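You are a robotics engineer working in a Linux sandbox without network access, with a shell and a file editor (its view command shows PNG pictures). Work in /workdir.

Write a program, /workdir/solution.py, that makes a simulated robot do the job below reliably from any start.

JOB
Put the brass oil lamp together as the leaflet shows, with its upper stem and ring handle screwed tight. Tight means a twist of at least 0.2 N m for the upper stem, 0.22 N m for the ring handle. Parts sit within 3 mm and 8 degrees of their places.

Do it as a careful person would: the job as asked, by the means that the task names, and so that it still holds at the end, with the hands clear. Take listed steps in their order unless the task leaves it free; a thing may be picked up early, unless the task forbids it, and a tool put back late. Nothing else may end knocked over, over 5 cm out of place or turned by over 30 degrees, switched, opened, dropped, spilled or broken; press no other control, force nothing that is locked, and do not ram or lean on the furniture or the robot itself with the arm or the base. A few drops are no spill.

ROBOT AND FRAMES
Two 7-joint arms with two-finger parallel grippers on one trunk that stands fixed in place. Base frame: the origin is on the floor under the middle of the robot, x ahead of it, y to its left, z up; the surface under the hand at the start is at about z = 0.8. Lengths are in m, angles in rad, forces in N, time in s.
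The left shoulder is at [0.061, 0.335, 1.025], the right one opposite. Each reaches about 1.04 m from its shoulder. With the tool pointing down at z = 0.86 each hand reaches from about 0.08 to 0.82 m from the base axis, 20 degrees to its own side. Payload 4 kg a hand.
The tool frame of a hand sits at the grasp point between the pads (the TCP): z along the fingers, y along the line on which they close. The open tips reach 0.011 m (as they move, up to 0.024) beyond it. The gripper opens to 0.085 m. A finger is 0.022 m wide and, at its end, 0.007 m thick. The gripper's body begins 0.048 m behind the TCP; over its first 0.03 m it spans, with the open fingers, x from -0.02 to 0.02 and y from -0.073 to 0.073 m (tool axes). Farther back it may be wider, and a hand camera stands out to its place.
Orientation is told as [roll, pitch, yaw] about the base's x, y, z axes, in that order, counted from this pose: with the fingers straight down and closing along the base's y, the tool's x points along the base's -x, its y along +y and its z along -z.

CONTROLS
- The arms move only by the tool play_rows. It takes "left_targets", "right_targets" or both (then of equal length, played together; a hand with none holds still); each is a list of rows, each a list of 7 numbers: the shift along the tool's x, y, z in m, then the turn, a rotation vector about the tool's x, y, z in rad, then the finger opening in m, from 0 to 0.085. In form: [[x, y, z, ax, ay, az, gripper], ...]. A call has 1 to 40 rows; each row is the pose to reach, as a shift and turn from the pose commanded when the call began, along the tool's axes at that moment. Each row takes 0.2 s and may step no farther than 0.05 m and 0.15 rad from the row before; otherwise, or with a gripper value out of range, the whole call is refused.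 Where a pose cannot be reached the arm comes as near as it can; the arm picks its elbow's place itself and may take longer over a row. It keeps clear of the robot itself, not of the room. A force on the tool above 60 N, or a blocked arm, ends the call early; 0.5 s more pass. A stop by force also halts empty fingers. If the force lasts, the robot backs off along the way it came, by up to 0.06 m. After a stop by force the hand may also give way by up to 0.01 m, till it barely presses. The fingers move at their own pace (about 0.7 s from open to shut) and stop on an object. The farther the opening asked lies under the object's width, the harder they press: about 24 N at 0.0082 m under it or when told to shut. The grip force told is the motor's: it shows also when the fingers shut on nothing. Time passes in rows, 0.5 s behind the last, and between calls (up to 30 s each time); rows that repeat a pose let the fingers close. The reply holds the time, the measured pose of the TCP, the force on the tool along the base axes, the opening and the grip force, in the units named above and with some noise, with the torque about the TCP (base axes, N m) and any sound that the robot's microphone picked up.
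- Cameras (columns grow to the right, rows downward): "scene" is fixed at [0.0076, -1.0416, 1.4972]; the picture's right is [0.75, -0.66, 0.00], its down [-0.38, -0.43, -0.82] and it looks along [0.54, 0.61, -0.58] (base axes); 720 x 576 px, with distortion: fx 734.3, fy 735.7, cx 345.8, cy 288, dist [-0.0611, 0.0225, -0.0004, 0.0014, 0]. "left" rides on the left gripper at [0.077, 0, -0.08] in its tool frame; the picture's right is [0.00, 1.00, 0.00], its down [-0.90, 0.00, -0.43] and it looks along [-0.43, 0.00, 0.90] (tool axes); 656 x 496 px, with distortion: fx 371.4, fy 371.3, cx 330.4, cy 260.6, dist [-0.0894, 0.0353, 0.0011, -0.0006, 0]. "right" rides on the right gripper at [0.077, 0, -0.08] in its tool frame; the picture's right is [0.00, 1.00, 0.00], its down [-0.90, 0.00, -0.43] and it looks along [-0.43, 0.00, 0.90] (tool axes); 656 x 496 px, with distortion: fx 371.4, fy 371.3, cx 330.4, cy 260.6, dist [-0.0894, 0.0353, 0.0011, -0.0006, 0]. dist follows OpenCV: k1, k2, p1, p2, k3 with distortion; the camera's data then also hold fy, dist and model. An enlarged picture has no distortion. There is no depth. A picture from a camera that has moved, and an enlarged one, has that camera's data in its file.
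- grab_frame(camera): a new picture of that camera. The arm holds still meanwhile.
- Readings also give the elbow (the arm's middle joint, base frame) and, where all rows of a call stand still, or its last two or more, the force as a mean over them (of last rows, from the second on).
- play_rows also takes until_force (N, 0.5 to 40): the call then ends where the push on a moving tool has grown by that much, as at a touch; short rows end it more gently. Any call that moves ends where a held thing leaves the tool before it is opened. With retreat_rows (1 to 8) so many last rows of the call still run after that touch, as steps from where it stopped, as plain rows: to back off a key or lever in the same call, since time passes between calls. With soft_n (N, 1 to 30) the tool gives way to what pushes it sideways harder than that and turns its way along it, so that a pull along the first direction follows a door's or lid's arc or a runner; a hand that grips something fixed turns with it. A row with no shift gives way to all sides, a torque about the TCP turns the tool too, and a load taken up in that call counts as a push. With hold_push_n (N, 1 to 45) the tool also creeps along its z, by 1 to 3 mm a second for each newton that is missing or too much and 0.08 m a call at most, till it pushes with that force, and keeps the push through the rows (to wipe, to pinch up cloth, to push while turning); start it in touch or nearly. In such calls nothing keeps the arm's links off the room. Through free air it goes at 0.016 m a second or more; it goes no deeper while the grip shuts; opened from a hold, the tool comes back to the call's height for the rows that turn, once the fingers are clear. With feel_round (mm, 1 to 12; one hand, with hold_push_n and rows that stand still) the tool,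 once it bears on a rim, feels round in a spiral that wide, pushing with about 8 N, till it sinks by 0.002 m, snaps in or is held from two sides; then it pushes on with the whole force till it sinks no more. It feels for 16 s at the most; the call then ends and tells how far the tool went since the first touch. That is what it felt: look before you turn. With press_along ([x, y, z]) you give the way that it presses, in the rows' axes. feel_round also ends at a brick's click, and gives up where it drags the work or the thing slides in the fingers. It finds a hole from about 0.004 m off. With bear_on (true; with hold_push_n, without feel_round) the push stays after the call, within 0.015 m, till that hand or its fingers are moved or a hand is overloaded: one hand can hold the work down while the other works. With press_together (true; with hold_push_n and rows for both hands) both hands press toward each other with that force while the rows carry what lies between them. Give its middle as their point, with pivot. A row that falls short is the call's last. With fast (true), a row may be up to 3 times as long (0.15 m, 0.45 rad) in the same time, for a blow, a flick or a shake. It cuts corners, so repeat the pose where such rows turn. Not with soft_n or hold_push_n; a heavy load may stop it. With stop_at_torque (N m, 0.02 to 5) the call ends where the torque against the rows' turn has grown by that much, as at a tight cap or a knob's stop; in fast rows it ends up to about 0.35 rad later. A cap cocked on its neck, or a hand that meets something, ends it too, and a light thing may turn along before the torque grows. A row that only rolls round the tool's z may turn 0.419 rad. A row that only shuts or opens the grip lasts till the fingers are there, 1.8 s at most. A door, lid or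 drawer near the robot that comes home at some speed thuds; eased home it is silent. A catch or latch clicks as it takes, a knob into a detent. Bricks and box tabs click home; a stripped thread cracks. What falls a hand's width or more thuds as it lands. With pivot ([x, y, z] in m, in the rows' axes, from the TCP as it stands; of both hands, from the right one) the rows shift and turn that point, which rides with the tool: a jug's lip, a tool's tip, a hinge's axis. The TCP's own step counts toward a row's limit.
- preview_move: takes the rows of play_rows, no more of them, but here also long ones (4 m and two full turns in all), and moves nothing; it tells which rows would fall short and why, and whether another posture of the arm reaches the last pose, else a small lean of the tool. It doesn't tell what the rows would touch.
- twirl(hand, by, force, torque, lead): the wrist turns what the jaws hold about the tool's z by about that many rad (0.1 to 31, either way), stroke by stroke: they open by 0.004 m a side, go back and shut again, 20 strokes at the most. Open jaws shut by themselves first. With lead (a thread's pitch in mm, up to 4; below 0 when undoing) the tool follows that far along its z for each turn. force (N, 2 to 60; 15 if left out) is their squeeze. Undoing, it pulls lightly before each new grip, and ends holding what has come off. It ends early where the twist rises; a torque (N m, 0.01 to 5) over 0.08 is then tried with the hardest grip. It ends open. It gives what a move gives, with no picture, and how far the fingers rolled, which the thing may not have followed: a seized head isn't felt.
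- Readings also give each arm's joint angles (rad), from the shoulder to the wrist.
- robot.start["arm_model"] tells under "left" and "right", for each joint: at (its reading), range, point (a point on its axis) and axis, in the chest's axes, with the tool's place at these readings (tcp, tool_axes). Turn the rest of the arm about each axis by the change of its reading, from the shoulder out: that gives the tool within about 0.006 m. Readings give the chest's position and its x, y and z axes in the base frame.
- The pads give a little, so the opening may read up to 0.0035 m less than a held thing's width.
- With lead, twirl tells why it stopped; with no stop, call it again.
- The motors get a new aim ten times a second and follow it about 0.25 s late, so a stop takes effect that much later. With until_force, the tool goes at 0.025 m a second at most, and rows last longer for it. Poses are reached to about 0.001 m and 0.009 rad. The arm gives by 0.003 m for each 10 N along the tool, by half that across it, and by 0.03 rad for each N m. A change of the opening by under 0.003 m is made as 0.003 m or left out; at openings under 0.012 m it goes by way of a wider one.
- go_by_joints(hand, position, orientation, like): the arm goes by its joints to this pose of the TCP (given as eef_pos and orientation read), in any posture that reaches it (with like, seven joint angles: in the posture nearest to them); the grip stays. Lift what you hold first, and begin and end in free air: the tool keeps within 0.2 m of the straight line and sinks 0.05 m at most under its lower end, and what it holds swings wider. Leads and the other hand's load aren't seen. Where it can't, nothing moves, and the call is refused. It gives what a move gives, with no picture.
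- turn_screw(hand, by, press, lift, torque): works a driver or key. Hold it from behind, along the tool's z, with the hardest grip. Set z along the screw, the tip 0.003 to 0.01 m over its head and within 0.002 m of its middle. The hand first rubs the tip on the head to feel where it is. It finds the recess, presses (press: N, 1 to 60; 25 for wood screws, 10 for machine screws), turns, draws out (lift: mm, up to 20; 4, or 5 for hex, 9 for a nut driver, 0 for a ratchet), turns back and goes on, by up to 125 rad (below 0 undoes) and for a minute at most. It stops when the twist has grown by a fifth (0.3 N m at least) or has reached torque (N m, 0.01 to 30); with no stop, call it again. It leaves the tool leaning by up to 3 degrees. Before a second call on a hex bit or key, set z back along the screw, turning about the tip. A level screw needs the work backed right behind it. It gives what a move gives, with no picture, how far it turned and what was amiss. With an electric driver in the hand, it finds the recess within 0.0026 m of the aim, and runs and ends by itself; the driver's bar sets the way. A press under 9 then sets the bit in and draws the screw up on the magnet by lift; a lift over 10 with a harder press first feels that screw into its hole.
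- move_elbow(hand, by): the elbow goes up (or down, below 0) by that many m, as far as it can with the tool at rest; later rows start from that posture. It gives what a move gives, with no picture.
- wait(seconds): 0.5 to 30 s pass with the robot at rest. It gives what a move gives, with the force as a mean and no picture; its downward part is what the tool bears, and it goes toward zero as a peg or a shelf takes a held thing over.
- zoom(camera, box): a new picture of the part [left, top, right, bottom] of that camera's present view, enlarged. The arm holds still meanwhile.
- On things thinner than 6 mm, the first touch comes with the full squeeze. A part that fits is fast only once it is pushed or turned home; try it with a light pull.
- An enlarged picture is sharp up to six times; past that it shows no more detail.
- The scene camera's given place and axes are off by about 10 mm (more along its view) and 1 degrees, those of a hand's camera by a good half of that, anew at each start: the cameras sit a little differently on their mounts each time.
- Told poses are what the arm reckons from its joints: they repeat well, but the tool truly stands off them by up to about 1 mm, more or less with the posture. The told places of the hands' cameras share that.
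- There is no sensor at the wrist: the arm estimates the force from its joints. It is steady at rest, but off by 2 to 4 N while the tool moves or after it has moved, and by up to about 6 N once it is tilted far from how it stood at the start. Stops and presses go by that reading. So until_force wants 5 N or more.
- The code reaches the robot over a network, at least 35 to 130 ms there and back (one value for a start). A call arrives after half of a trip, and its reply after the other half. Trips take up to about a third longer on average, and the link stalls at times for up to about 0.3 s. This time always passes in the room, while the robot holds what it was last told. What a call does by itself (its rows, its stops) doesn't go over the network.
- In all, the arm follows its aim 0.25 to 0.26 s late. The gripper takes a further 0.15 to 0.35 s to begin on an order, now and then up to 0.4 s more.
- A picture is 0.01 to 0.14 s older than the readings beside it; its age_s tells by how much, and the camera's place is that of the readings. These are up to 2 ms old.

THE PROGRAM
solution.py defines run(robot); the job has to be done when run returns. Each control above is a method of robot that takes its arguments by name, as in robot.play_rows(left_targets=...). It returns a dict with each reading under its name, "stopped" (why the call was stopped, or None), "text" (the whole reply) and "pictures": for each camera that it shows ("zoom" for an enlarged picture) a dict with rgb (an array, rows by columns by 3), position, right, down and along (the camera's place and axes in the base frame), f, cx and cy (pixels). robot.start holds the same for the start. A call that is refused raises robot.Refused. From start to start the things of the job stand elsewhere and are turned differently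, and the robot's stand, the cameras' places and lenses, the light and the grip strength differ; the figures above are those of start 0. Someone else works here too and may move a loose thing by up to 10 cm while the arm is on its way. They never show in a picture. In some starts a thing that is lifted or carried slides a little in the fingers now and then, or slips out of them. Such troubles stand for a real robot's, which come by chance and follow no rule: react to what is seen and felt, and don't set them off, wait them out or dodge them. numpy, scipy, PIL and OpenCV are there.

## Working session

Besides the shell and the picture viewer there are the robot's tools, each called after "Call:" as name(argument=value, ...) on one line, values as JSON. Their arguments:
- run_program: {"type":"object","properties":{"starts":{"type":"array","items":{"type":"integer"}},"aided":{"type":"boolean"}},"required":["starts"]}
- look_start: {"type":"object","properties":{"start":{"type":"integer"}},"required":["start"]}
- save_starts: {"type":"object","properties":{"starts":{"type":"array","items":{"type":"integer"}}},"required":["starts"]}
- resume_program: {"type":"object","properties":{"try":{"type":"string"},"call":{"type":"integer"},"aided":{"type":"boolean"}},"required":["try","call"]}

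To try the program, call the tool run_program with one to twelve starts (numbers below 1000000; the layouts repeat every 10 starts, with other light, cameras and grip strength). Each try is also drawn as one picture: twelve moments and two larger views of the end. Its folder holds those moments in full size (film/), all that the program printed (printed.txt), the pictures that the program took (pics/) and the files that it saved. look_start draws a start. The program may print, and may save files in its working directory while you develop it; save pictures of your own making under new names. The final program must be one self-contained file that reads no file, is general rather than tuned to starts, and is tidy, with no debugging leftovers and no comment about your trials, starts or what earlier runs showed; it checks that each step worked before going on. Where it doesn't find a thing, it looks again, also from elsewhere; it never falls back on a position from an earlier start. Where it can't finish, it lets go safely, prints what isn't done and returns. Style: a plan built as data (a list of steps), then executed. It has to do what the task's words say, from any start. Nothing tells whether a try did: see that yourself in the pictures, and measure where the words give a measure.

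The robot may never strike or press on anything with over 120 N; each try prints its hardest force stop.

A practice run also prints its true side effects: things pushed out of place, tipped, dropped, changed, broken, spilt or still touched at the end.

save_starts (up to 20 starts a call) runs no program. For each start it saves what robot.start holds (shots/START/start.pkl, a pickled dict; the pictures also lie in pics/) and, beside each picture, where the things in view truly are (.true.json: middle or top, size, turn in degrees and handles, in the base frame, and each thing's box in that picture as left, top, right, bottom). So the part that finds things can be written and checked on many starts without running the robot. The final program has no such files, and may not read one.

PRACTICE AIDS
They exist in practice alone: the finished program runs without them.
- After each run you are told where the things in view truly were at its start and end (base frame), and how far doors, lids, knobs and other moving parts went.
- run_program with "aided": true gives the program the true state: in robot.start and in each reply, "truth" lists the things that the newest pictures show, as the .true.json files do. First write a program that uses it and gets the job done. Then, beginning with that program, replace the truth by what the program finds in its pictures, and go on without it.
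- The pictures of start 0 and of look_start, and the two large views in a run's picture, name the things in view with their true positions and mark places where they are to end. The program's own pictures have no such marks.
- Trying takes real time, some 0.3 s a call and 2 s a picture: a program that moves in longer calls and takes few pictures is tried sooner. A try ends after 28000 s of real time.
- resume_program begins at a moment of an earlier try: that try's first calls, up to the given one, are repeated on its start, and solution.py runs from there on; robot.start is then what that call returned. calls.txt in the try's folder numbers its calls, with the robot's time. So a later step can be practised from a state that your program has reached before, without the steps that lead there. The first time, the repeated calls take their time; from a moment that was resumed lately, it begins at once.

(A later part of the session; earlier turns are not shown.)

```bash
cd /workdir; cat src/e_fit.py src/f_chain.py src/g_arm.py
```

```text
# ---------------------------------------------------------------- fitting shapes to pictures

def first_hit(view, uv, bodies):
    """The depth at which the rays through these pixels first meet a (shape, pose) of the list."""
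    depth = np.full(len(uv), np.inf)
    if not len(uv):
        return depth
    rays, low, high = view.rays(uv), uv.min(0), uv.max(0)
    for shape, T in bodies:
        C = inv(view.T) @ T
        x = apply(C, shape.middle)
        if x[2] > 2 * shape.radius:
            centre, reach = (view.K @ x)[:2] / x[2], 1.6 * view.K[0, 0] * shape.radius / (x[2] - shape.radius)
            if (centre + reach < low).any() or (centre - reach > high).any():
                continue
        normals = shape.normals @ C[:3, :3].T
        offset = (normals * apply(C, shape.faces[:, 0])).sum(1)
        faces = apply(C, shape.faces[offset < 0].reshape(-1, 3)).reshape(-1, 4, 3)
        normals, offset = normals[offset < 0], offset[offset < 0]
        walls = np.cross(faces, np.roll(faces, -1, 1)).astype(np.float32)
        flat = rays.astype(np.float32)
        within = flat @ walls[:, 0].T <= 0
        for k in (1, 2, 3):
            within &= flat @ walls[:, k].T <= 0
        ray, face = np.nonzero(within)
        np.minimum.at(depth, ray, offset[face] / np.minimum((rays[ray] * normals[face]).sum(1), -1e-9))
    return depth


def visible_edges(view, shape, T, others, most=260):
    """Points on the outline and sharp edges of a shape that a view shows.

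    Gives their places, outward directions in the picture, the lengths they stand for and
    whether each lies on the outline against the background.
    """
    sight = unit(shape.edge_at - apply(inv(T), view.eye))
    facing = (shape.edge_normals * sight[:, None]).sum(2)
    contour = facing[:, 0] * facing[:, 1] < 0
    k = np.nonzero(contour | (shape.edge_sharp & (facing.max(1) < 0)))[0]
    k = k[view.inside(view.project(apply(T, shape.edge_at[k]))[0], 4)]
    share = max(1.0, len(k) / (2 * most))
    k = k[(np.arange(int(len(k) / share)) * share).astype(int)]
    at = apply(T, shape.edge_at[k])
    across = np.cross(shape.edge_along[k], sight[k])
    length = shape.edge_length[k] * np.linalg.norm(across, axis=1) * share
    across = unit(across) * np.where((across * shape.edge_normals[k].sum(1)).sum(1) < 0, -1, 1)[:, None]
    uv, depth = view.project(at)
    tangent = unit(view.project(at + MM * shape.edge_along[k] @ T[:3, :3].T)[0] - uv)
    normal = tangent[:, ::-1] * (1, -1)
    normal *= np.where((normal * (view.project(at + MM * across @ T[:3, :3].T)[0] - uv)).sum(1) < 0, -1, 1)[:, None]
    pixel = (view.K[0, 0] / depth)[:, None]
    own = first_hit(view, uv + normal * pixel * 0.15 * MM, [(shape, T)])
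    keep = own > depth - 0.8 * MM
    outline = contour[k] & np.isinf(own)
    if others and keep.any():
        beside = np.concatenate([(uv + normal * pixel * side * MM)[keep] for side in (-0.7, 0.7)])
        keep[keep] = first_hit(view, beside, others).reshape(2, -1).min(0) > depth[keep] - 1 * MM
    return at[keep], normal[keep], length[keep], outline[keep]


def find_edges(view, at, normal, outline, reach):
    """How far along its normal (m) the picture shows each edge point, and how clearly."""
    uv, depth = view.project(at)
    pixel = view.K[0, 0] / depth
    step = np.maximum(reach * pixel / 12, 0.5)
    index = np.arange(-16, 17)
    line = uv[:, None] + normal[:, None] * (step[:, None] * index)[..., None]
    aside = (normal[:, ::-1] * (1, -1) * np.clip(0.3 * MM * pixel, 0.7, 2.5)[:, None])[:, None]
    profile = sum(cv2.remap(view.layers, (line + side * aside).astype(np.float32), None, cv2.INTER_LINEAR,
                            borderMode=cv2.BORDER_REPLICATE) for side in (-1, 0, 1)) / 3
    wide = (step < 0.8)[:, None, None]
    slope = np.where(wide, profile[:, 6:-2] - profile[:, 2:-6], profile[:, 5:-3] - profile[:, 3:-5])
    contrast = np.sqrt((slope[..., :3] ** 2) @ np.float32([1, 3, 3]))
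    total = np.cumsum(profile[..., 3], 1) - profile[..., 3] / 2
    drop = (2 * total[:, 4:-4] - total[:, :-8] - total[:, 8:]) / 4
    strength = contrast / (contrast + 0.35) * np.where(outline[:, None], 0.45 + 0.9 * np.maximum(drop, -0.3), 0.6)
    offset = index[4:-4] * (step / pixel)[:, None]
    best = (strength * np.exp(-0.5 * (offset / reach) ** 2))[:, 1:-1].argmax(1) + 1
    rows = np.arange(len(at))
    for _ in range(2):
        best = np.clip(best + contrast[rows[:, None], best[:, None] + (-1, 0, 1)].argmax(1) - 1, 1, 23)
    a, b, c = (contrast[rows, best + d] for d in (-1, 0, 1))
    fine = np.clip((a - c) / np.minimum(2 * (a - 2 * b + c), -1e-6), -0.5, 0.5)
    return offset[rows, best] + fine * step / pixel, strength[rows, best]


@dataclass
class Guess:
    """Where a shape is thought to be, and how far that may be off along and about the axes of a frame.

    A fit moves it, and notes for each view how long its visible edges are and how much of them the picture bears out.
    """
    shape: Shape
    T: np.ndarray
    slack: tuple
    frame: np.ndarray = None
    shown: np.ndarray = None
    borne: np.ndarray = None

    @property
    def support(self):
        return self.borne.sum() / max(self.shown.sum(), 1e-9)

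    @property
    def clear(self):
        """Whether the pictures together, or one of them alone, bear the guess out."""
        return (self.borne.sum() > 0.4 * self.shown.sum() + 2 * MM) or (self.borne > 0.45 * self.shown + 5 * MM).any()


def fit(guesses, views, others=(), reaches=(4, 2.5, 1.5, 0.8), drifts=0.0):
    """Moves the guesses till their edges lie on those in the views; drifts tells how far each camera may be off."""
    frames = [pose(p=apply(guess.T, guess.shape.middle)) if guess.frame is None else guess.frame for guess in guesses]
    starts = [guess.T for guess in guesses]
    drifts = np.repeat(np.broadcast_to(drifts, len(views)), 3)
    prior = np.maximum(np.r_[np.ravel([guess.slack for guess in guesses]), drifts], 1e-6) ** -2
    state = np.zeros(len(prior))
    own, offsets = state[:6 * len(guesses)].reshape(-1, 6), state[6 * len(guesses):].reshape(-1, 3)
    for reach in reaches:
        found = [np.empty((0, 5 + len(state)))]
        for (n, guess), (k, view) in itertools.product(enumerate(guesses), enumerate(views)):
            about = [*others, *((other.shape, other.T) for other in guesses if other is not guess)]
            about = [(shape, shifted(T, offsets[k])) for shape, T in about] + fingers_in(view)
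            at, normal, length, outline = visible_edges(view, guess.shape, shifted(guess.T, offsets[k]), about)
            if len(at) >= 3:
                uv, depth = view.project(at)
                push = np.c_[normal, -(normal * view.rays(uv)[:, :2]).sum(1)] @ view.T[:3, :3].T
                local, J = push @ frames[n][:3, :3], np.zeros((len(at), len(state)))
                J[:, 6 * n:6 * n + 6] = np.c_[local, np.cross(apply(inv(frames[n]), at) - own[n, :3], local)]
                J[:, own.size + 3 * k:own.size + 3 * k + 3] = push
                found.append(np.c_[(*find_edges(view, at, normal, outline, reach * MM), length * np.where(outline, 1.0, 0.6),
                                    depth / view.K[0, 0], np.full(len(at), n * len(views) + k), J)])
        (gap, strength, length, size, pair), J = np.concatenate(found)[:, :5].T, np.concatenate(found)[:, 5:]
        sharp, move = np.maximum(0.15 * MM, 0.45 * size), np.zeros(len(state))
        for tolerance in (0.6, 0.4, 0.25, 0.2, 0.2):
            scale = np.maximum(sharp, tolerance * reach * MM)
            w = np.maximum(strength, 0) * length / (3 * MM) / (scale ** 2 + (gap - J @ move) ** 2) ** 2 * scale ** 2
            move = np.linalg.solve(J.T @ (J * w[:, None]) + np.diag(prior), J.T @ (w * gap) - prior * state)
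        offsets += move[own.size:].reshape(-1, 3)
        close = np.exp(-0.5 * ((gap - J @ move) / (2 * sharp)) ** 2) * ramp(strength, 0.05, 0.25)
        shown, borne = (np.bincount(pair.astype(int), length * share, len(guesses) * len(views)).reshape(len(guesses), -1)
                        for share in (1.0, close))
        for n, (guess, step) in enumerate(zip(guesses, move[:own.size].reshape(-1, 6))):
            own[n] = np.r_[own[n, :3] + step[:3], rotvec(rot(step[3:]) @ rot(own[n, 3:]))]
            guess.T = frames[n] @ pose(rot(own[n, 3:]), own[n, :3]) @ inv(frames[n]) @ starts[n]
            guess.shown, guess.borne = shown[n], borne[n]


# ---------------------------------------------------------------- an arm's kinematics

def euler_zyz(R):
    """Both sets of z-y-z angles of rotations, along a new next to last axis."""
    a, c = np.arctan2(R[..., 1, 2], R[..., 0, 2]), np.arctan2(R[..., 2, 1], -R[..., 2, 0])
    b = np.arccos(np.clip(R[..., 2, 2], -1, 1))
    return np.stack([np.stack([a, b, c], -1), np.stack([a + np.pi, -b, c + np.pi], -1)], -2)


class Chain:
    """Seven joints: a shoulder and a wrist of three each, with an elbow between."""
    SWIVELS = np.linspace(-0.6, 1.2, 7)

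    def __init__(self, model, chest, side):
        T = np.eye(4)
        axes, points = [], []
        for axis, point, angle in zip(unit(model["axis"]), np.array(model["point"]), model["at"]):
            axes.append(T[:3, :3] @ axis)
            points.append(apply(T, point))
            T = T @ pose(p=point) @ pose(rot(-angle * axis)) @ pose(p=-point)
        self.home = T @ pose(rot(rotvec(np.array(model["tool_axes"]).T)), model["tcp"])
        self.axes, self.points, self.chest, self.side = np.array(axes), np.array(points), chest, side
        self.limit = np.array(model["range"])
        self.upper, self.fore, self.hand = np.diff([*self.points[[1, 3, 5], 2], self.home[2, 3]])
        self.shoulder = np.array([*self.points[0, :2], self.points[1, 2]])

    def forward(self, q):
        """Tool poses, joint axes and points on them for a stack of postures."""
        R, t = np.tile(self.chest[:3, :3], (len(q), 1, 1)), np.tile(self.chest[:3, 3], (len(q), 1))
        turns = rot((q[..., None] * self.axes).reshape(-1, 3)).reshape(-1, 7, 3, 3)
        axes, points = np.empty((2, len(q), 7, 3))
        for j in range(7):
            axes[:, j], points[:, j] = R @ self.axes[j], R @ self.points[j] + t
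            R = R @ turns[:, j]
            t = points[:, j] - R @ self.points[j]
        return pose(R, t) @ self.home, axes, points

    def strain(self, q):
        """How awkward postures are; endless beyond the joints' ranges."""
        spare = np.minimum(q - self.limit[:, 0], self.limit[:, 1] - q)
        cost = (ramp(spare, 0.7, 0.1) ** 2).sum(-1) + 0.4 * ramp(np.abs(q[..., 5]), 0.4, 0.1)
        cost += 0.03 * (q[..., [0, 2, 4, 6]] ** 2).sum(-1)
        return np.where((spare > (0.1, 0.1, 0.1, 0.22, 0.1, 0.1, 0.1)).all(-1), cost, np.inf)

    def postures(self, tools):
        """For each tool pose, postures that reach it to a few mm, and how awkward each is."""
        T = inv(self.chest) @ tools
        wrist = T[:, :3, 3] - self.hand * T[:, :3, 2] - self.shoulder
        along = unit(wrist)[:, None]
        bend = np.arccos(np.clip(((wrist ** 2).sum(1) - self.upper ** 2 - self.fore ** 2) / (2 * self.upper * self.fore), -1, 1))
        lift = np.arctan2(self.fore * np.sin(bend), self.upper + self.fore * np.cos(bend))[:, None, None]
        above = unit(UP - along * along[..., 2:])
        out = np.cos(self.SWIVELS)[:, None] * above + np.sin(self.SWIVELS)[:, None] * self.side * np.cross(above, along)
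        z, y = np.cos(lift) * along + np.sin(lift) * out, np.cross(out, along)
        upper = np.stack([np.cross(y, z), y, z], -1)
        fore = upper @ rot(np.outer(bend, EY))[:, None]
        q = np.empty((len(T), len(self.SWIVELS), 2, 2, 7))
        q[..., :3], q[..., 3] = euler_zyz(upper)[:, :, :, None], bend[:, None, None, None]
        q[..., 4:] = euler_zyz(np.swapaxes(fore, -1, -2) @ (T[:, :3, :3] @ self.home[:3, :3].T)[:, None])[:, :, None]
        q = wrap(q * np.sign(self.axes.sum(1)))
        cost = self.strain(q) + 0.35 * (self.SWIVELS[:, None, None] - 0.3) ** 2
        return q.reshape(len(T), -1, 7), cost.reshape(len(T), -1)

    def follow(self, q, tools):
        """The postures that take the tool through these poses with least motion, or None if it falls short."""
        path = []
        for goal in tools:
            for _ in range(14):
                (T,), (axes,), (points,) = self.forward(q[None])
                error = np.r_[goal[:3, 3] - T[:3, 3], 0.3 * rotvec(goal[:3, :3] @ T[:3, :3].T)]
                if np.linalg.norm(error) < 0.3 * MM:
                    break
                J = np.c_[np.cross(axes, T[:3, 3] - points), 0.3 * axes].T
                step = J.T @ np.linalg.solve(J @ J.T + 5e-5 * np.eye(6), error)
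                q = q + step * min(1, 0.3 / np.abs(step).max())
            else:
                return None
            if (q < self.limit[:, 0] + 0.04).any() or (q > self.limit[:, 1] - 0.04).any():
                return None
            path.append(q)

    def spine(self, q):
        """Points along the upper arm and the forearm for a stack of postures."""
        shoulder, elbow, wrist = np.moveaxis(self.forward(q)[2][:, [1, 3, 5], None], 1, 0)
        share = np.linspace(0, 1, 8)[:, None]
        return np.concatenate([shoulder + (elbow - shoulder) * share[3:], elbow + (wrist - elbow) * share[1:]], 1)


# ---------------------------------------------------------------- one arm of the robot

class Trouble(Exception):
    """A move or a check went wrong."""


class Refusal(Trouble):
    """The robot would not do as it was told, and has not moved."""


TOOL_DOWN = np.diag([-1.0, 1.0, -1.0])


def tool_pose(p, yaw, tilt):
    """The tool leaning toward the heading yaw by tilt, with its camera on the upper side."""
    R = spin(np.add(yaw, np.pi))[..., :3, :3] @ TOOL_DOWN @ rot(np.multiply.outer(tilt, EY))
    return pose(R, p)


def between(A, B, step, turn=0.12):
    """Evenly spaced poses on the straight way from A to B, without A."""
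    shift, twist = B[:3, 3] - A[:3, 3], rotvec(B[:3, :3] @ A[:3, :3].T)
    count = int(max(1, np.ceil(np.linalg.norm(shift) / step), np.ceil(np.linalg.norm(twist) / turn)))
    share = np.arange(1, count + 1)[:, None] / count
    return pose(rot(share * twist) @ A[:3, :3], A[:3, 3] + share * shift)


class Arm:
    def __init__(self, robot, hand, readings):
        self.robot, self.hand, self.readings = robot, hand, readings
        chest = pose(np.array(readings["chest axes"]).T, readings["chest position"])
        self.chain = Chain(readings["arm_model"][hand], chest, SIDE[hand])
        self.lens = {key: readings["pictures"][hand][key] for key in ("f", "cx", "cy", "dist")}
        self.mount, self.camera_offset, self.offset = np.eye(4), np.zeros(3), np.zeros(3)
        self.grip, self.gain = WIDE_OPEN, np.ones(3, np.float32)
        self.load = self.hold = self.origin = self.stance = self.other = self.rest = None

    def read(self, name):
        return np.array(self.readings[f"{self.hand}_{name}"])

    @property
    def told(self):
        return pose(Rotation.from_euler("xyz", self.read("orientation")).as_matrix() @ TOOL_DOWN, self.read("eef_pos"))

    @property
    def T(self):
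        return shifted(self.told, self.offset)

    @property
    def q(self):
        return self.read("joint angles")

    @property
    def gap(self):
        return float(self.read("finger_gap"))

    @property
    def body(self):
        return finger_shape(round(self.gap / MM), None), self.T

    @property
    def roll_left(self):
        """How far the last joint can still roll the tool clockwise."""
        return self.chain.limit[6, 1] - self.q[6] * np.sign(self.chain.axes[6] @ self.chain.home[:3, 2])

    def call(self, control, **arguments):
        """Uses a control, and checks that nothing has stopped it but what was asked to."""
        try:
            reply = getattr(self.robot, control)(**arguments)
        except self.robot.Refused as refusal:
            raise Refusal(f"{control} was refused: {refusal}") from None
        self.readings.update({key: value for key, value in reply.items() if key != "pictures"})
        stopped, thing = reply.get("stopped") or "", self.load
        if thing:
            thing.T = self.T @ self.hold
            if "left the tool" in stopped or (self.gap < 2 * MM and thing.kind is not SHADE):
                self.load, thing.lost = None, True
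                raise Trouble(f"the {thing.kind.name} slipped out of the fingers")
        if stopped and not {"until_force", "stop_at_torque", "feel_round"} & set(arguments):
            raise Trouble(f"the {self.hand} arm was stopped: {stopped}")
        return reply

    def play(self, steps, **options):
        """Plays rows of shifts and turns; tells whether they ended early."""
        rows = np.c_[steps, np.full(len(steps), self.grip)].tolist()
        return bool(self.call("play_rows", **{f"{self.hand}_targets": rows}, **options)["stopped"])

    def rows(self, tools, **options):
        """Takes the tool through these poses; tells whether a touch stopped it."""
        for first in range(0, len(tools), 40):
            D = inv(tools[first - 1] if first else self.T) @ tools[first:first + 40]
            if self.play(np.c_[D[:, :3, 3], rotvec(D[:, :3, :3])], **options):
                return True
        if np.linalg.norm((tools[-1] - self.T)[:3, 3]) > 12 * MM:
            raise Trouble(f"the {self.hand} arm fell short")
        return False

    def line(self, goal, step=0.02, **options):
        return self.rows(between(self.T, goal, step), **options)

    def roll(self, by, step, lead=0.0, **options):
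        """Turns the tool about its own axis, advancing by lead for each turn; tells whether a twist stopped it."""
        angles = np.linspace(0, by, 1 + int(np.ceil(abs(by) / step)))[1:]
        return self.play(np.outer(angles, (0, 0, lead / (2 * np.pi), 0, 0, 1)), **options)

    def fingers(self, opening):
        opening = float(np.clip(opening, 0, WIDE_OPEN))
        if opening != self.grip:
            self.grip = opening
            self.play(np.zeros((1, 6)))

    def swing_to(self, q):
        """Goes by the joints to this posture."""
        T = self.chain.forward(q[None])[0][0]
        angles = Rotation.from_matrix(T[:3, :3] @ TOOL_DOWN).as_euler("xyz")
        self.call("go_by_joints", hand=self.hand, position=T[:3, 3].tolist(), orientation=angles.tolist(), like=q.tolist())

    def correct(self, view):
        view.T = shifted(view.told @ self.mount, self.camera_offset + self.offset)
        view.tool, view.gain = shifted(view.told_tool, self.offset), self.gain
        return view

    def frame(self):
        picture = self.call("grab_frame", camera=self.hand)["pictures"][self.hand]
        return self.correct(View(picture, self.hand, self.gap, self.told))

    def zoom(self, centre, radius):
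        """An enlarged picture of the ball about centre."""
        lens, size = self.lens, np.array([656, 496])
        x = apply(inv(self.T @ CAMERA @ self.mount), centre)
        uv = x[:2] / max(x[2], 0.03)
        spread = min(uv @ uv, 1.5)
        uv = uv * (1 + lens["dist"][0] * spread + lens["dist"][1] * spread ** 2) * lens["f"] + (lens["cx"], lens["cy"])
        half = np.clip(lens["f"] * radius / max(x[2], 0.03), 41, 248) * size / size[1]
        uv = np.clip(uv, half, size - half)
        box = np.r_[uv - half, uv + half].round().astype(int).tolist()
        picture = self.call("zoom", camera=self.hand, box=box)["pictures"]["zoom"]
        return self.correct(View(picture, self.hand, self.gap, self.told))
```

```bash
cd /workdir; cat src/h_bench.py src/i_survey.py
```

```text
# ---------------------------------------------------------------- what stands on the table, and ways round it

MAT_THICKNESS = 14 * MM
SHADE_BLOCK = Shape(prism(oblong(8, 13.5), 0, 13))
FIELD_ORIGIN, FIELD_SIZE = np.array([0.36, -0.64]), np.array([0.70, 1.28])


class Bench:
    """The table with its mats, the lamp's parts and everything else that is in the way."""

    def __init__(self):
        self.table, self.edge = 0.8, (0.0, 0.0)
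        self.mats, self.blocks, self.things = [], [], []
        self.clutter, self.spot, self.done = np.empty((0, 3)), None, {}

    def part(self, kind):
        return next(thing for thing in self.things if thing.kind is kind)

    @property
    def loose(self):
        return [thing for thing in self.things if thing not in self.done.values()]

    @property
    def missing(self):
        """The sorts of part whose place is not known, once for each piece."""
        return [kind for kind in KINDS for _ in range(kind.count - sum(thing.kind is kind for thing in self.things))]

    def add(self, thing):
        """Notes a part, and the block that holds it if it is a standing shade."""
        self.things.append(thing)
        T = pose(spin(heading(thing.T))[:3, :3], (*thing.T[:2, 3], self.table + MAT_THICKNESS))
        known = any(np.linalg.norm((block - T)[:2, 3]) < 0.01 for _, block in self.blocks)
        if thing.kind is SHADE and thing.T[2, 2] > 0.95 and not known:
            self.blocks.append((SHADE_BLOCK, T))

    def move(self, part, T):
        """Notes where a part stands; those that it bears go with it."""
        for thing in self.things:
            if thing.host is part:
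                self.move(thing, T @ inv(part.T) @ thing.T)
        part.T = T

    def drop_lost(self):
        """Strikes off the parts that have gone astray and the steps done with them; gives those parts."""
        lost = [thing for thing in self.things if thing.lost]
        self.things = [thing for thing in self.things if not thing.lost]
        self.done = {step: thing for step, thing in self.done.items() if thing not in lost}
        return lost

    def ground(self, points, border=3 * MM):
        """The height of the table or mat under these points."""
        unseen = (np.abs(points[..., 1]) > FIELD_SIZE[1] / 2) | (points[..., 0] > FIELD_ORIGIN[0] + FIELD_SIZE[0] - 0.05)
        height = self.table + np.where(points[..., 0] > np.polyval(self.edge, points[..., 1]) - 0.02, 0.33 * unseen, -0.15)
        for shape, T in self.mats:
            over = (np.abs(apply(inv(T), points)[..., :2]) < shape.high[:2] + border).all(-1)
            height[over] = self.table + MAT_THICKNESS
        return height

    def bodies(self, without=()):
        return self.mats + self.blocks + [thing.body for thing in self.things if thing not in without]

    def cloud(self, without=(), cell=3 * MM):
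        bodies = self.bodies(without)[len(self.mats):]
        y = np.arange(-0.6, 0.6, 0.01)
        edges = [np.c_[np.polyval(self.edge, y) - 0.01, y, self.table + 0 * y]]
        edges += [apply(T, shape.edge_at[shape.edge_at[:, 2] > 0.013][::2]) for shape, T in self.mats]
        return np.concatenate([self.clutter, *edges] + [apply(T, shape.cloud(cell)) for shape, T in bodies])

    def above_ground(self, tools, points):
        """For each tool pose, how high the lowest of these points of the tool stands."""
        at = points @ np.swapaxes(tools[:, :3, :3], 1, 2) + tools[:, None, :3, 3]
        return (at[..., 2] - self.ground(at)).min(1)


class Space:
    """The free space round one arm, as the bench stands now."""
    MARGIN = 22 * MM

    def __init__(self, bench, arm):
        self.bench, self.arm = bench, arm
        self.points = np.concatenate([bench.cloud([arm.load], 6 * MM), self.of_arm(arm.other, arm.other.q)])
        self.tree = cKDTree(self.points)
        self.load = apply(arm.hold, arm.load.kind.shape.cloud(8 * MM)) if arm.load else np.empty((0, 3))
        self.gap = max(arm.gap, arm.grip)
        self.headroom = max((kind.height for kind in bench.missing), default=0.0)

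    @staticmethod
    def of_arm(arm, q):
        """Points round an arm and its hand, with room to spare."""
        shell = unit([d for d in itertools.product((-1, 0, 1), repeat=3) if any(d)])
        links = arm.chain.spine(q[None])[0][:, None] + 0.08 * shell
        hand = apply(arm.chain.forward(q[None])[0][0], hand_corners(WIDE_OPEN))[::3, None] + 0.025 * shell[::3]
        return thin_out(np.concatenate([links.reshape(-1, 3), hand.reshape(-1, 3)]), 0.015)

    def distance(self, points, most):
        return np.minimum(self.tree.query(points, distance_upper_bound=most)[0], most).min(-1, initial=most)

    def room(self, q):
        """For each posture, how far arm, hand and load stay from everything."""
        tools, spine = self.arm.chain.forward(q)[0], self.arm.chain.spine(q)
        load = self.load @ np.swapaxes(tools[:, :3, :3], 1, 2) + tools[:, None, :3, 3]
        return np.min([hand_room(tools, self.gap, self.points), self.distance(load, 0.03),
                       self.bench.above_ground(tools, np.r_[hand_corners(self.gap), self.load]) - self.headroom,
                       self.distance(spine, 0.1) - 0.06, (spine[..., 2] - self.bench.ground(spine)).min(1) - 0.06], 0)

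    def raised(self, q):
        """Postures with the tool drawn back or lifted from where it is at q, and drawn in as far as the reach asks."""
        chain = self.arm.chain
        T = chain.forward(q[None])[0][0]
        inward = unit((apply(chain.chest, chain.shoulder) - T[:3, 3]) * (1, 1, 0))
        rises = self.bench.table + np.array([0.12, 0.2, 0.3, 0.4]) - T[2, 3]
        for shift in [-0.06 * T[:3, 2], 0.04 * UP, *np.outer(rises[rises > 0.05], UP)]:
            for back in (0.0, 0.04, 0.09, 0.16):
                path = chain.follow(q, between(T, shifted(T, shift + back * inward), 0.06))
                if path is not None and np.isfinite(chain.strain(path[-1])):
                    yield path[-1]
                    break

    def scattered(self, start, goal, count):
        """Free postures round the straight way from start to goal, clear of the trunk."""
        chain, chance = self.arm.chain, np.random.default_rng(count)
        q = start + (goal - start) * chance.random((20 * count, 1)) + chance.normal(0, 0.3, (20 * count, 7))
        tools, _, joints = chain.forward(q)
        q = q[np.isfinite(chain.strain(q)) & (tools[:, 0, 3] > 0.33) & (joints[:, 5, 0] > 0.25) & (joints[:, 3, 1] * chain.side > 0.2)
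              & (tools[:, 2, 3] < self.bench.table + 0.55)][:3 * count]
        return list(q[self.room(q) > self.MARGIN][:count]) if len(q) else []

    def route(self, start, goal):
        """Postures from start to goal between which the joints may go evenly, or None."""
        chain, nodes = self.arm.chain, [start, goal]
        ends = chain.forward(np.array(nodes))[0][:, :3, 3]
        at_ends = np.minimum(self.room(np.array(nodes)) - 3 * MM, self.MARGIN)

        @functools.cache
        def clear(i, j):
            q = np.linspace(nodes[i], nodes[j], 3 + int(np.abs(nodes[j] - nodes[i]) @ (30, 30, 25, 25, 14, 14, 5)))
            away = np.linalg.norm(chain.forward(q)[0][:, None, :3, 3] - ends, axis=-1)
            needed = np.minimum((at_ends + 0.12 * away).min(1), self.MARGIN)
            return all((self.room(q[k::5]) >= needed[k::5]).all() for k in range(min(5, len(q))))

        if clear(0, 1):
            return nodes
        for more in (lambda: [q for via in (start, goal, (start + goal) / 2) for q in self.raised(via)],
                     lambda: self.scattered(start, goal, 40)):
            nodes += more()
            lengths = effort(np.array(nodes)[:, None], np.array(nodes)) + 0.3
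            for _ in range(300):
                before, way = csgraph.dijkstra(lengths, indices=0, return_predecessors=True)[1], [1]
                while way[0] > 0:
                    way.insert(0, before[way[0]])
                if way[0] < 0:
                    break
                legs = sorted(zip(way, way[1:]), key=min)
                blocked = next((leg for leg in legs if not clear(*sorted(leg))), None)
                if blocked is None:
                    return [nodes[k] for k in way]
                lengths[blocked] = lengths[blocked[::-1]] = np.inf
        return None


def effort(a, b):
    """A measure of the way between postures."""
    return np.linalg.norm((b - a) * (1, 1, 1, 1, 0.7, 0.7, 0.5), axis=-1)


def go_evenly(arm, goal):
    """Takes the arm to a posture with all joints moving evenly: by rows if it is near, else by the joints."""
    start = arm.q
    pieces = int(np.ceil(np.abs(goal - start) @ (1, 1, 1, 1, 0.6, 0.6, 0.2) / 2.5))
    for q in np.linspace(start, goal, pieces + 1)[1:]:
        tools = arm.chain.forward(np.linspace(arm.q, q, 3 + int(10 * np.abs(q - arm.q).sum())))[0]
        tools = shifted(tools, arm.T[:3, 3] - tools[0, :3, 3])
        by_rows = arm.chain.follow(arm.q, tools[1::3]) if np.abs(q - arm.q).max() < 0.9 else None
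        if by_rows is None or np.abs(by_rows[-1] - q).max() > 0.2:
            with contextlib.suppress(Refusal):
                arm.swing_to(q)
                continue
        arm.rows(spaced(tools))


def spaced(tools, step=0.03, turn=0.11):
    """Poses along a path, as far apart as a row may go."""
    D = inv(tools[:-1]) @ tools[1:]
    length = np.maximum(np.linalg.norm(D[:, :3, 3], axis=1) / step, np.linalg.norm(rotvec(D[:, :3, :3]), axis=1) / turn)
    total = np.r_[0, np.cumsum(length + 1e-6)]
    at = np.linspace(0, total[-1], int(total[-1]) + 2)[1:]
    return pose(Slerp(total, Rotation.from_matrix(tools[:, :3, :3]))(at).as_matrix(),
                np.stack([np.interp(at, total, tools[:, k, 3]) for k in range(3)], 1))


# ---------------------------------------------------------------- what the first pictures tell of cameras and table

CLOTH = np.array([184.0, 177.0, 152.0])


def field_points(cell):
    """The middles of the cells of a level grid over the table; rows run along x."""
    return FIELD_ORIGIN + cell * np.moveaxis(np.indices((FIELD_SIZE / cell).round().astype(int)), 0, -1)


def onto_field(view, image, height, cell):
    return view.onto_plane(image, (*FIELD_ORIGIN, height), cell, tuple((FIELD_SIZE / cell).round().astype(int)))


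def silhouette(view, shape, T, mask=None, shrink=1):
    """Paints what a shape covers in a view."""
    mask = np.zeros(view.size[::-1] // shrink, np.uint8) if mask is None else mask
    front = (shape.normals * (apply(inv(T), view.eye) - shape.faces[:, 0])).sum(1) > 0
    uv, depth = view.project(apply(T, shape.faces[front]))
    for quad in (uv[depth.min(1) > 0.01] * 8 / shrink).round().astype(np.int32):
        cv2.fillConvexPoly(mask, quad, 1, shift=3)
    return mask


def unhidden(view):
    """Marks the pixels that show the scene, not the hand or the picture's rim."""
    mask = silhouette(view, *fingers_in(view)[0])
    mask[:3] = mask[-3:] = mask[:, :3] = mask[:, -3:] = 1
    return 1 - cv2.dilate(mask, np.ones((13, 13), np.uint8))


def peak(scores):
    """Where a match is best, from the middle of the search and to a fraction of a cell; None if it is poor."""
    at = np.array(np.unravel_index(scores.argmax(), scores.shape))
    if scores.max() < 0.85 or at.min() == 0 or at.max() == len(scores) - 1:
        return None
    S = scores[at[0] - 1:at[0] + 2, at[1] - 1:at[1] + 2]
    mixed = (S[0, 0] + S[2, 2] - S[0, 2] - S[2, 0]) / 4
    curve = np.array([[S[0, 1] + S[2, 1] - 2 * S[1, 1], mixed], [mixed, S[1, 0] + S[1, 2] - 2 * S[1, 1]]])
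    if np.linalg.eigvalsh(curve)[1] > -0.004:
        return None
    return at - len(scores) // 2 - np.linalg.solve(curve, [S[2, 1] - S[0, 1], S[1, 2] - S[1, 0]]) / 2


def match_marks(views, table, reach, half=14):
    """Finds marks on the table in several views: rows of the mark's number, the view's number and its ray."""
    plans = [onto_field(view, view.rgb[..., 1] // 2 + view.rgb[..., 2] // 2, table, MM) for view in views]
    valid = [np.packbits(cv2.erode(onto_field(view, unhidden(view), table, MM), np.ones((33, 33))), 1) for view in views]
    free = np.pad(np.ones(np.array(plans[0].shape) - 80, np.uint8), 40)
    rows = []
    for plan, shown in zip(plans, valid):
        corners = cv2.goodFeaturesToTrack(cv2.GaussianBlur(plan, (0, 0), 1.5), 150, 0.002, 28,
                                          mask=np.unpackbits(shown, 1) & free, blockSize=15)
        for c, r in [] if corners is None else corners.reshape(-1, 2).astype(int).tolist():
            def patch(image, size):
                return np.log(image[r - size:r + size + 1, c - size:c + size + 1] + np.float32(10))
            mark, seen = patch(plan, half), []
            for k, view in enumerate(views):
                if mark.std() < 0.35 and valid[k][r, c // 8] & 128 >> c % 8:
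                    at = peak(cv2.matchTemplate(patch(plans[k], half + reach), mark, cv2.TM_CCOEFF_NORMED))
                    if at is not None:
                        spot = np.r_[FIELD_ORIGIN + (at + (r, c)) * MM, table]
                        seen.append((len(rows), k, *view.rays(view.project(spot)[0])))
            if len(seen) >= 3:
                rows += seen
                cv2.circle(free, (c, r), 20, 0, -1)
    return np.array(rows).reshape(-1, 5)


def calibrate(arms, views, table):
    """Finds how each hand's camera sits from marks on the table seen from many sides; gives the table's height."""
    for arm in arms.values():
        arm.camera_offset = np.mean([(view.told_tool @ CAMERA - view.told)[:3, 3] for view in views if view.hand == arm.hand], 0)
    spread = np.array([*([0.012] * 3 + [8 * MM] * 3 + [0.5 * MM] * 3) * 2, 0.5 * MM])
    x = np.zeros(len(spread))

    def cameras(x):
        for arm, own in zip(arms.values(), x[:18].reshape(2, 9)):
            arm.mount, arm.offset = pose(rot(own[:3]), own[3:6]), own[6:]
        return np.array([arms[view.hand].correct(view).T for view in views])

    for reach, scale in ((18, 2 * MM), (5, 0.5 * MM), (4, 0.3 * MM)):
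        cameras(x)
        rows = match_marks(views, table + x[18], reach)
        if len(rows) < 100:
            raise Trouble("the table shows too few marks to set the cameras by")
        mark, seen_by = np.unique(rows[:, 0], return_inverse=True)[1], rows[:, 1].astype(int)
        weight = np.ones(len(rows))

        def mean(values):
            return (np.bincount(mark, weight * values) / np.bincount(mark, weight))[mark]

        def misses(x):
            T = cameras(x)[seen_by]
            ray = (T[:, :3, :3] @ rows[:, 2:, None])[..., 0]
            at = T[:, :2, 3] + ray[:, :2] * ((table + x[18] - T[:, 2, 3]) / ray[:, 2])[:, None]
            return (at - np.stack([mean(at[:, 0]), mean(at[:, 1])], 1)) / scale

        for slack in np.maximum(3 - 0.5 * np.arange(10), 1):
            square = (misses(x) ** 2).sum(1)
            weight = 1 / (1 + (square + mean(square)) / slack ** 2 / 2) ** 2
            miss, w = misses(x).ravel(), np.repeat(weight, 2) * 0.1
            J = np.stack([(misses(x + step).ravel() - miss) / 1e-5 for step in 1e-5 * np.eye(len(x))], 1)
            x = x - np.linalg.solve(J.T @ (J * w[:, None]) + np.diag(spread ** -2), J.T @ (w * miss) + x / spread ** 2)
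    cameras(x)
    return table + x[18]


def balance(arm, views, table, cell=4 * MM):
    """Evens out a camera's brightness and colour cast by the pale ground of the tablecloth."""
    own = [view for view in views if view.hand == arm.hand]
    middle = np.abs(field_points(cell)[..., 0] - 0.71) < 0.19
    colours = np.concatenate([onto_field(view, view.rgb, table, cell)[middle & (onto_field(view, unhidden(view), table, cell) > 0)]
                              for view in own]) + np.float32(1)
    pale = colours[colours[:, 1] > np.percentile(colours[:, 1], 60)]
    arm.gain = np.float32(CLOTH / np.median(pale / pale[:, 1:2], 0) / np.median(pale[:, 1]))
    for view in own:
        arm.correct(view)


def find_mats(views, table, cell=2 * MM):
    """The blue mats as (shape, pose)."""
    blue = shown = 0
    for view in views:
        r, g, b = np.moveaxis(np.log(cv2.blur(view.rgb, (3, 3)) * view.gain + 12), 2, 0)
        free = unhidden(view)
        blue = blue + onto_field(view, ramp(b - r, 0.12, 0.28).astype(np.float32) * free, table + MAT_THICKNESS, cell)
        shown = shown + onto_field(view, free.astype(np.float32), table + MAT_THICKNESS, cell)
    mask = cv2.morphologyEx((blue > 0.65 * shown + 0.5).astype(np.uint8), cv2.MORPH_OPEN, np.ones((3, 3)))
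    labels = ndimage.label(cv2.dilate(mask, np.ones((13, 13))))[0] * mask
    mats = []
    for k in np.nonzero(np.bincount(labels.ravel())[1:] * cell ** 2 > 0.01)[0] + 1:
        middle, size, angle = cv2.minAreaRect((field_points(cell)[labels == k] / MM).astype(np.float32))
        shape = Shape(prism(oblong(size[0] / 2 - 0.5, size[1] / 2 - 0.5), 0, MAT_THICKNESS / MM))
        mats.append((shape, shifted(spin(angle * DEG), (middle[0] * MM, middle[1] * MM, table))))
    return mats


def stereo_points(a, b):
    """The points of the room that two views, side by side, both show."""
    if (inv(a.T) @ b.T)[0, 3] < 0:
        a, b = b, a
    x = unit(b.eye - a.eye)
    y = unit(np.cross(a.T[:3, 2], x))
    R = np.stack([x, y, np.cross(x, y)], 1)

    def level(view, image):
        return cv2.warpPerspective(image, a.K @ R.T @ view.T[:3, :3] @ np.linalg.inv(view.K), tuple(view.size))

    def detail(view):
        grey = np.log(cv2.GaussianBlur(view.rgb.sum(2, dtype=np.float32), (0, 0), 0.8) + 30)
        return level(view, np.clip(128 + 250 * (grey - cv2.GaussianBlur(grey, (0, 0), 6)), 0, 255).astype(np.uint8))

    matcher = cv2.StereoSGBM_create(4, 112, 7, 400, 3000, 1, 31, 12, 150, 1)
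    left, right = (np.pad(detail(view), ((0, 0), (116, 0)), constant_values=128) for view in (a, b))
    shift = matcher.compute(left, right)[:, 116:].astype(np.float32) / 16
    grid = np.moveaxis(np.indices(shift.shape, np.float32)[::-1], 0, -1)
    textured = cv2.blur(np.abs(cv2.Sobel(left[:, 116:], cv2.CV_32F, 1, 0)), (9, 9)) > 22
    in_both = level(a, unhidden(a)) & cv2.remap(level(b, unhidden(b)), grid[..., 0] - shift, grid[..., 1], cv2.INTER_NEAREST)
    known = (shift > 4) & textured & (in_both > 0) & (grid % 2 == 0).all(-1)
    depth = a.K[0, 0] * np.linalg.norm(b.eye - a.eye) / shift[known]
    return (a.eye + (a.rays(grid[known]) * depth[:, None]) @ R.T).astype(np.float32)


def find_edge(clouds, table):
    """The table's front edge, as the slope and offset of x over y."""
    points = np.concatenate([cloud[np.abs(cloud[:, 2] - table) < 5 * MM] for cloud in clouds])
    bands = np.arange(-0.3, 0.31, 0.1)
    fronts = [np.percentile(np.r_[points[np.abs(points[:, 1] - y) < 0.05, 0], 0.6], 2) for y in bands]
    return tuple(stats.theilslopes(fronts, bands)[:2])


def find_relief(views, clouds, table, cell=0.01):
    """The height of whatever stands on the table, over a grid."""
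    shape = (*(FIELD_SIZE / cell).round().astype(int), 40)
    corner = np.r_[FIELD_ORIGIN, table]
    hits, passed = np.zeros((2, *shape), np.int8)
    for points in clouds:
        hits += np.histogramdd(points, shape, np.c_[corner, corner + cell * np.array(shape)])[0] >= 5
    hits = np.where(hits > 0, ndimage.maximum_filter(hits, 3), 0)
    voxels = corner + cell * (np.argwhere(hits) + 0.5)
    for view, points in zip(views, clouds):
        uv, depth = view.project(points)
        nearest = np.full(view.size // 4 + 1, np.inf)
        np.minimum.at(nearest, tuple((uv[view.inside(uv)] // 4).astype(int).T), depth[view.inside(uv)])
        uv, depth = view.project(voxels)
        behind = ndimage.minimum_filter(nearest, 4)[tuple(np.clip(uv // 4, 0, view.size // 4).astype(int).T)]
        passed[hits > 0] += view.inside(uv) & np.isfinite(behind) & (behind > depth + 0.025)
    solid = hits > 2 * passed
    labels = ndimage.label(ndimage.binary_dilation(solid, np.ones((3, 3, 3))))[0]
    solid &= (np.bincount(labels[solid], minlength=labels.max() + 1) >= 12)[labels]
    return ndimage.grey_closing(np.where(solid.any(2), (39.5 - solid[..., ::-1].argmax(2)) * cell, 0), 3)


def clutter_points(bench, relief, cell=0.01):
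    """Points over the things in the relief that are neither mats nor parts of the lamp."""
    at = np.dstack([field_points(cell) + cell / 2, bench.table + relief])
    tall = at[..., 2] > bench.ground(at, 0.015) + 0.018
    parts = cKDTree(np.concatenate([np.empty((0, 3))] + [apply(thing.T, thing.kind.shape.cloud(6 * MM)) for thing in bench.things]))
    tall &= parts.query(at, distance_upper_bound=0.03)[0] > 0.022
    labels = ndimage.label(tall, np.ones((3, 3)))[0]
    tall &= np.bincount(labels.ravel())[labels] >= 5
    height = np.where(tall, relief + cell / 2, 0)
    low = np.maximum(ndimage.minimum_filter(height, 3), cell / 2)
    columns = [np.c_[np.tile(spot[:2], (len(z), 1)), bench.table + z]
               for spot, a, b in zip(at[tall], low[tall], height[tall]) for z in [np.arange(b, a - cell / 2, -cell)]]
    return np.concatenate([np.empty((0, 3)), *columns])
```

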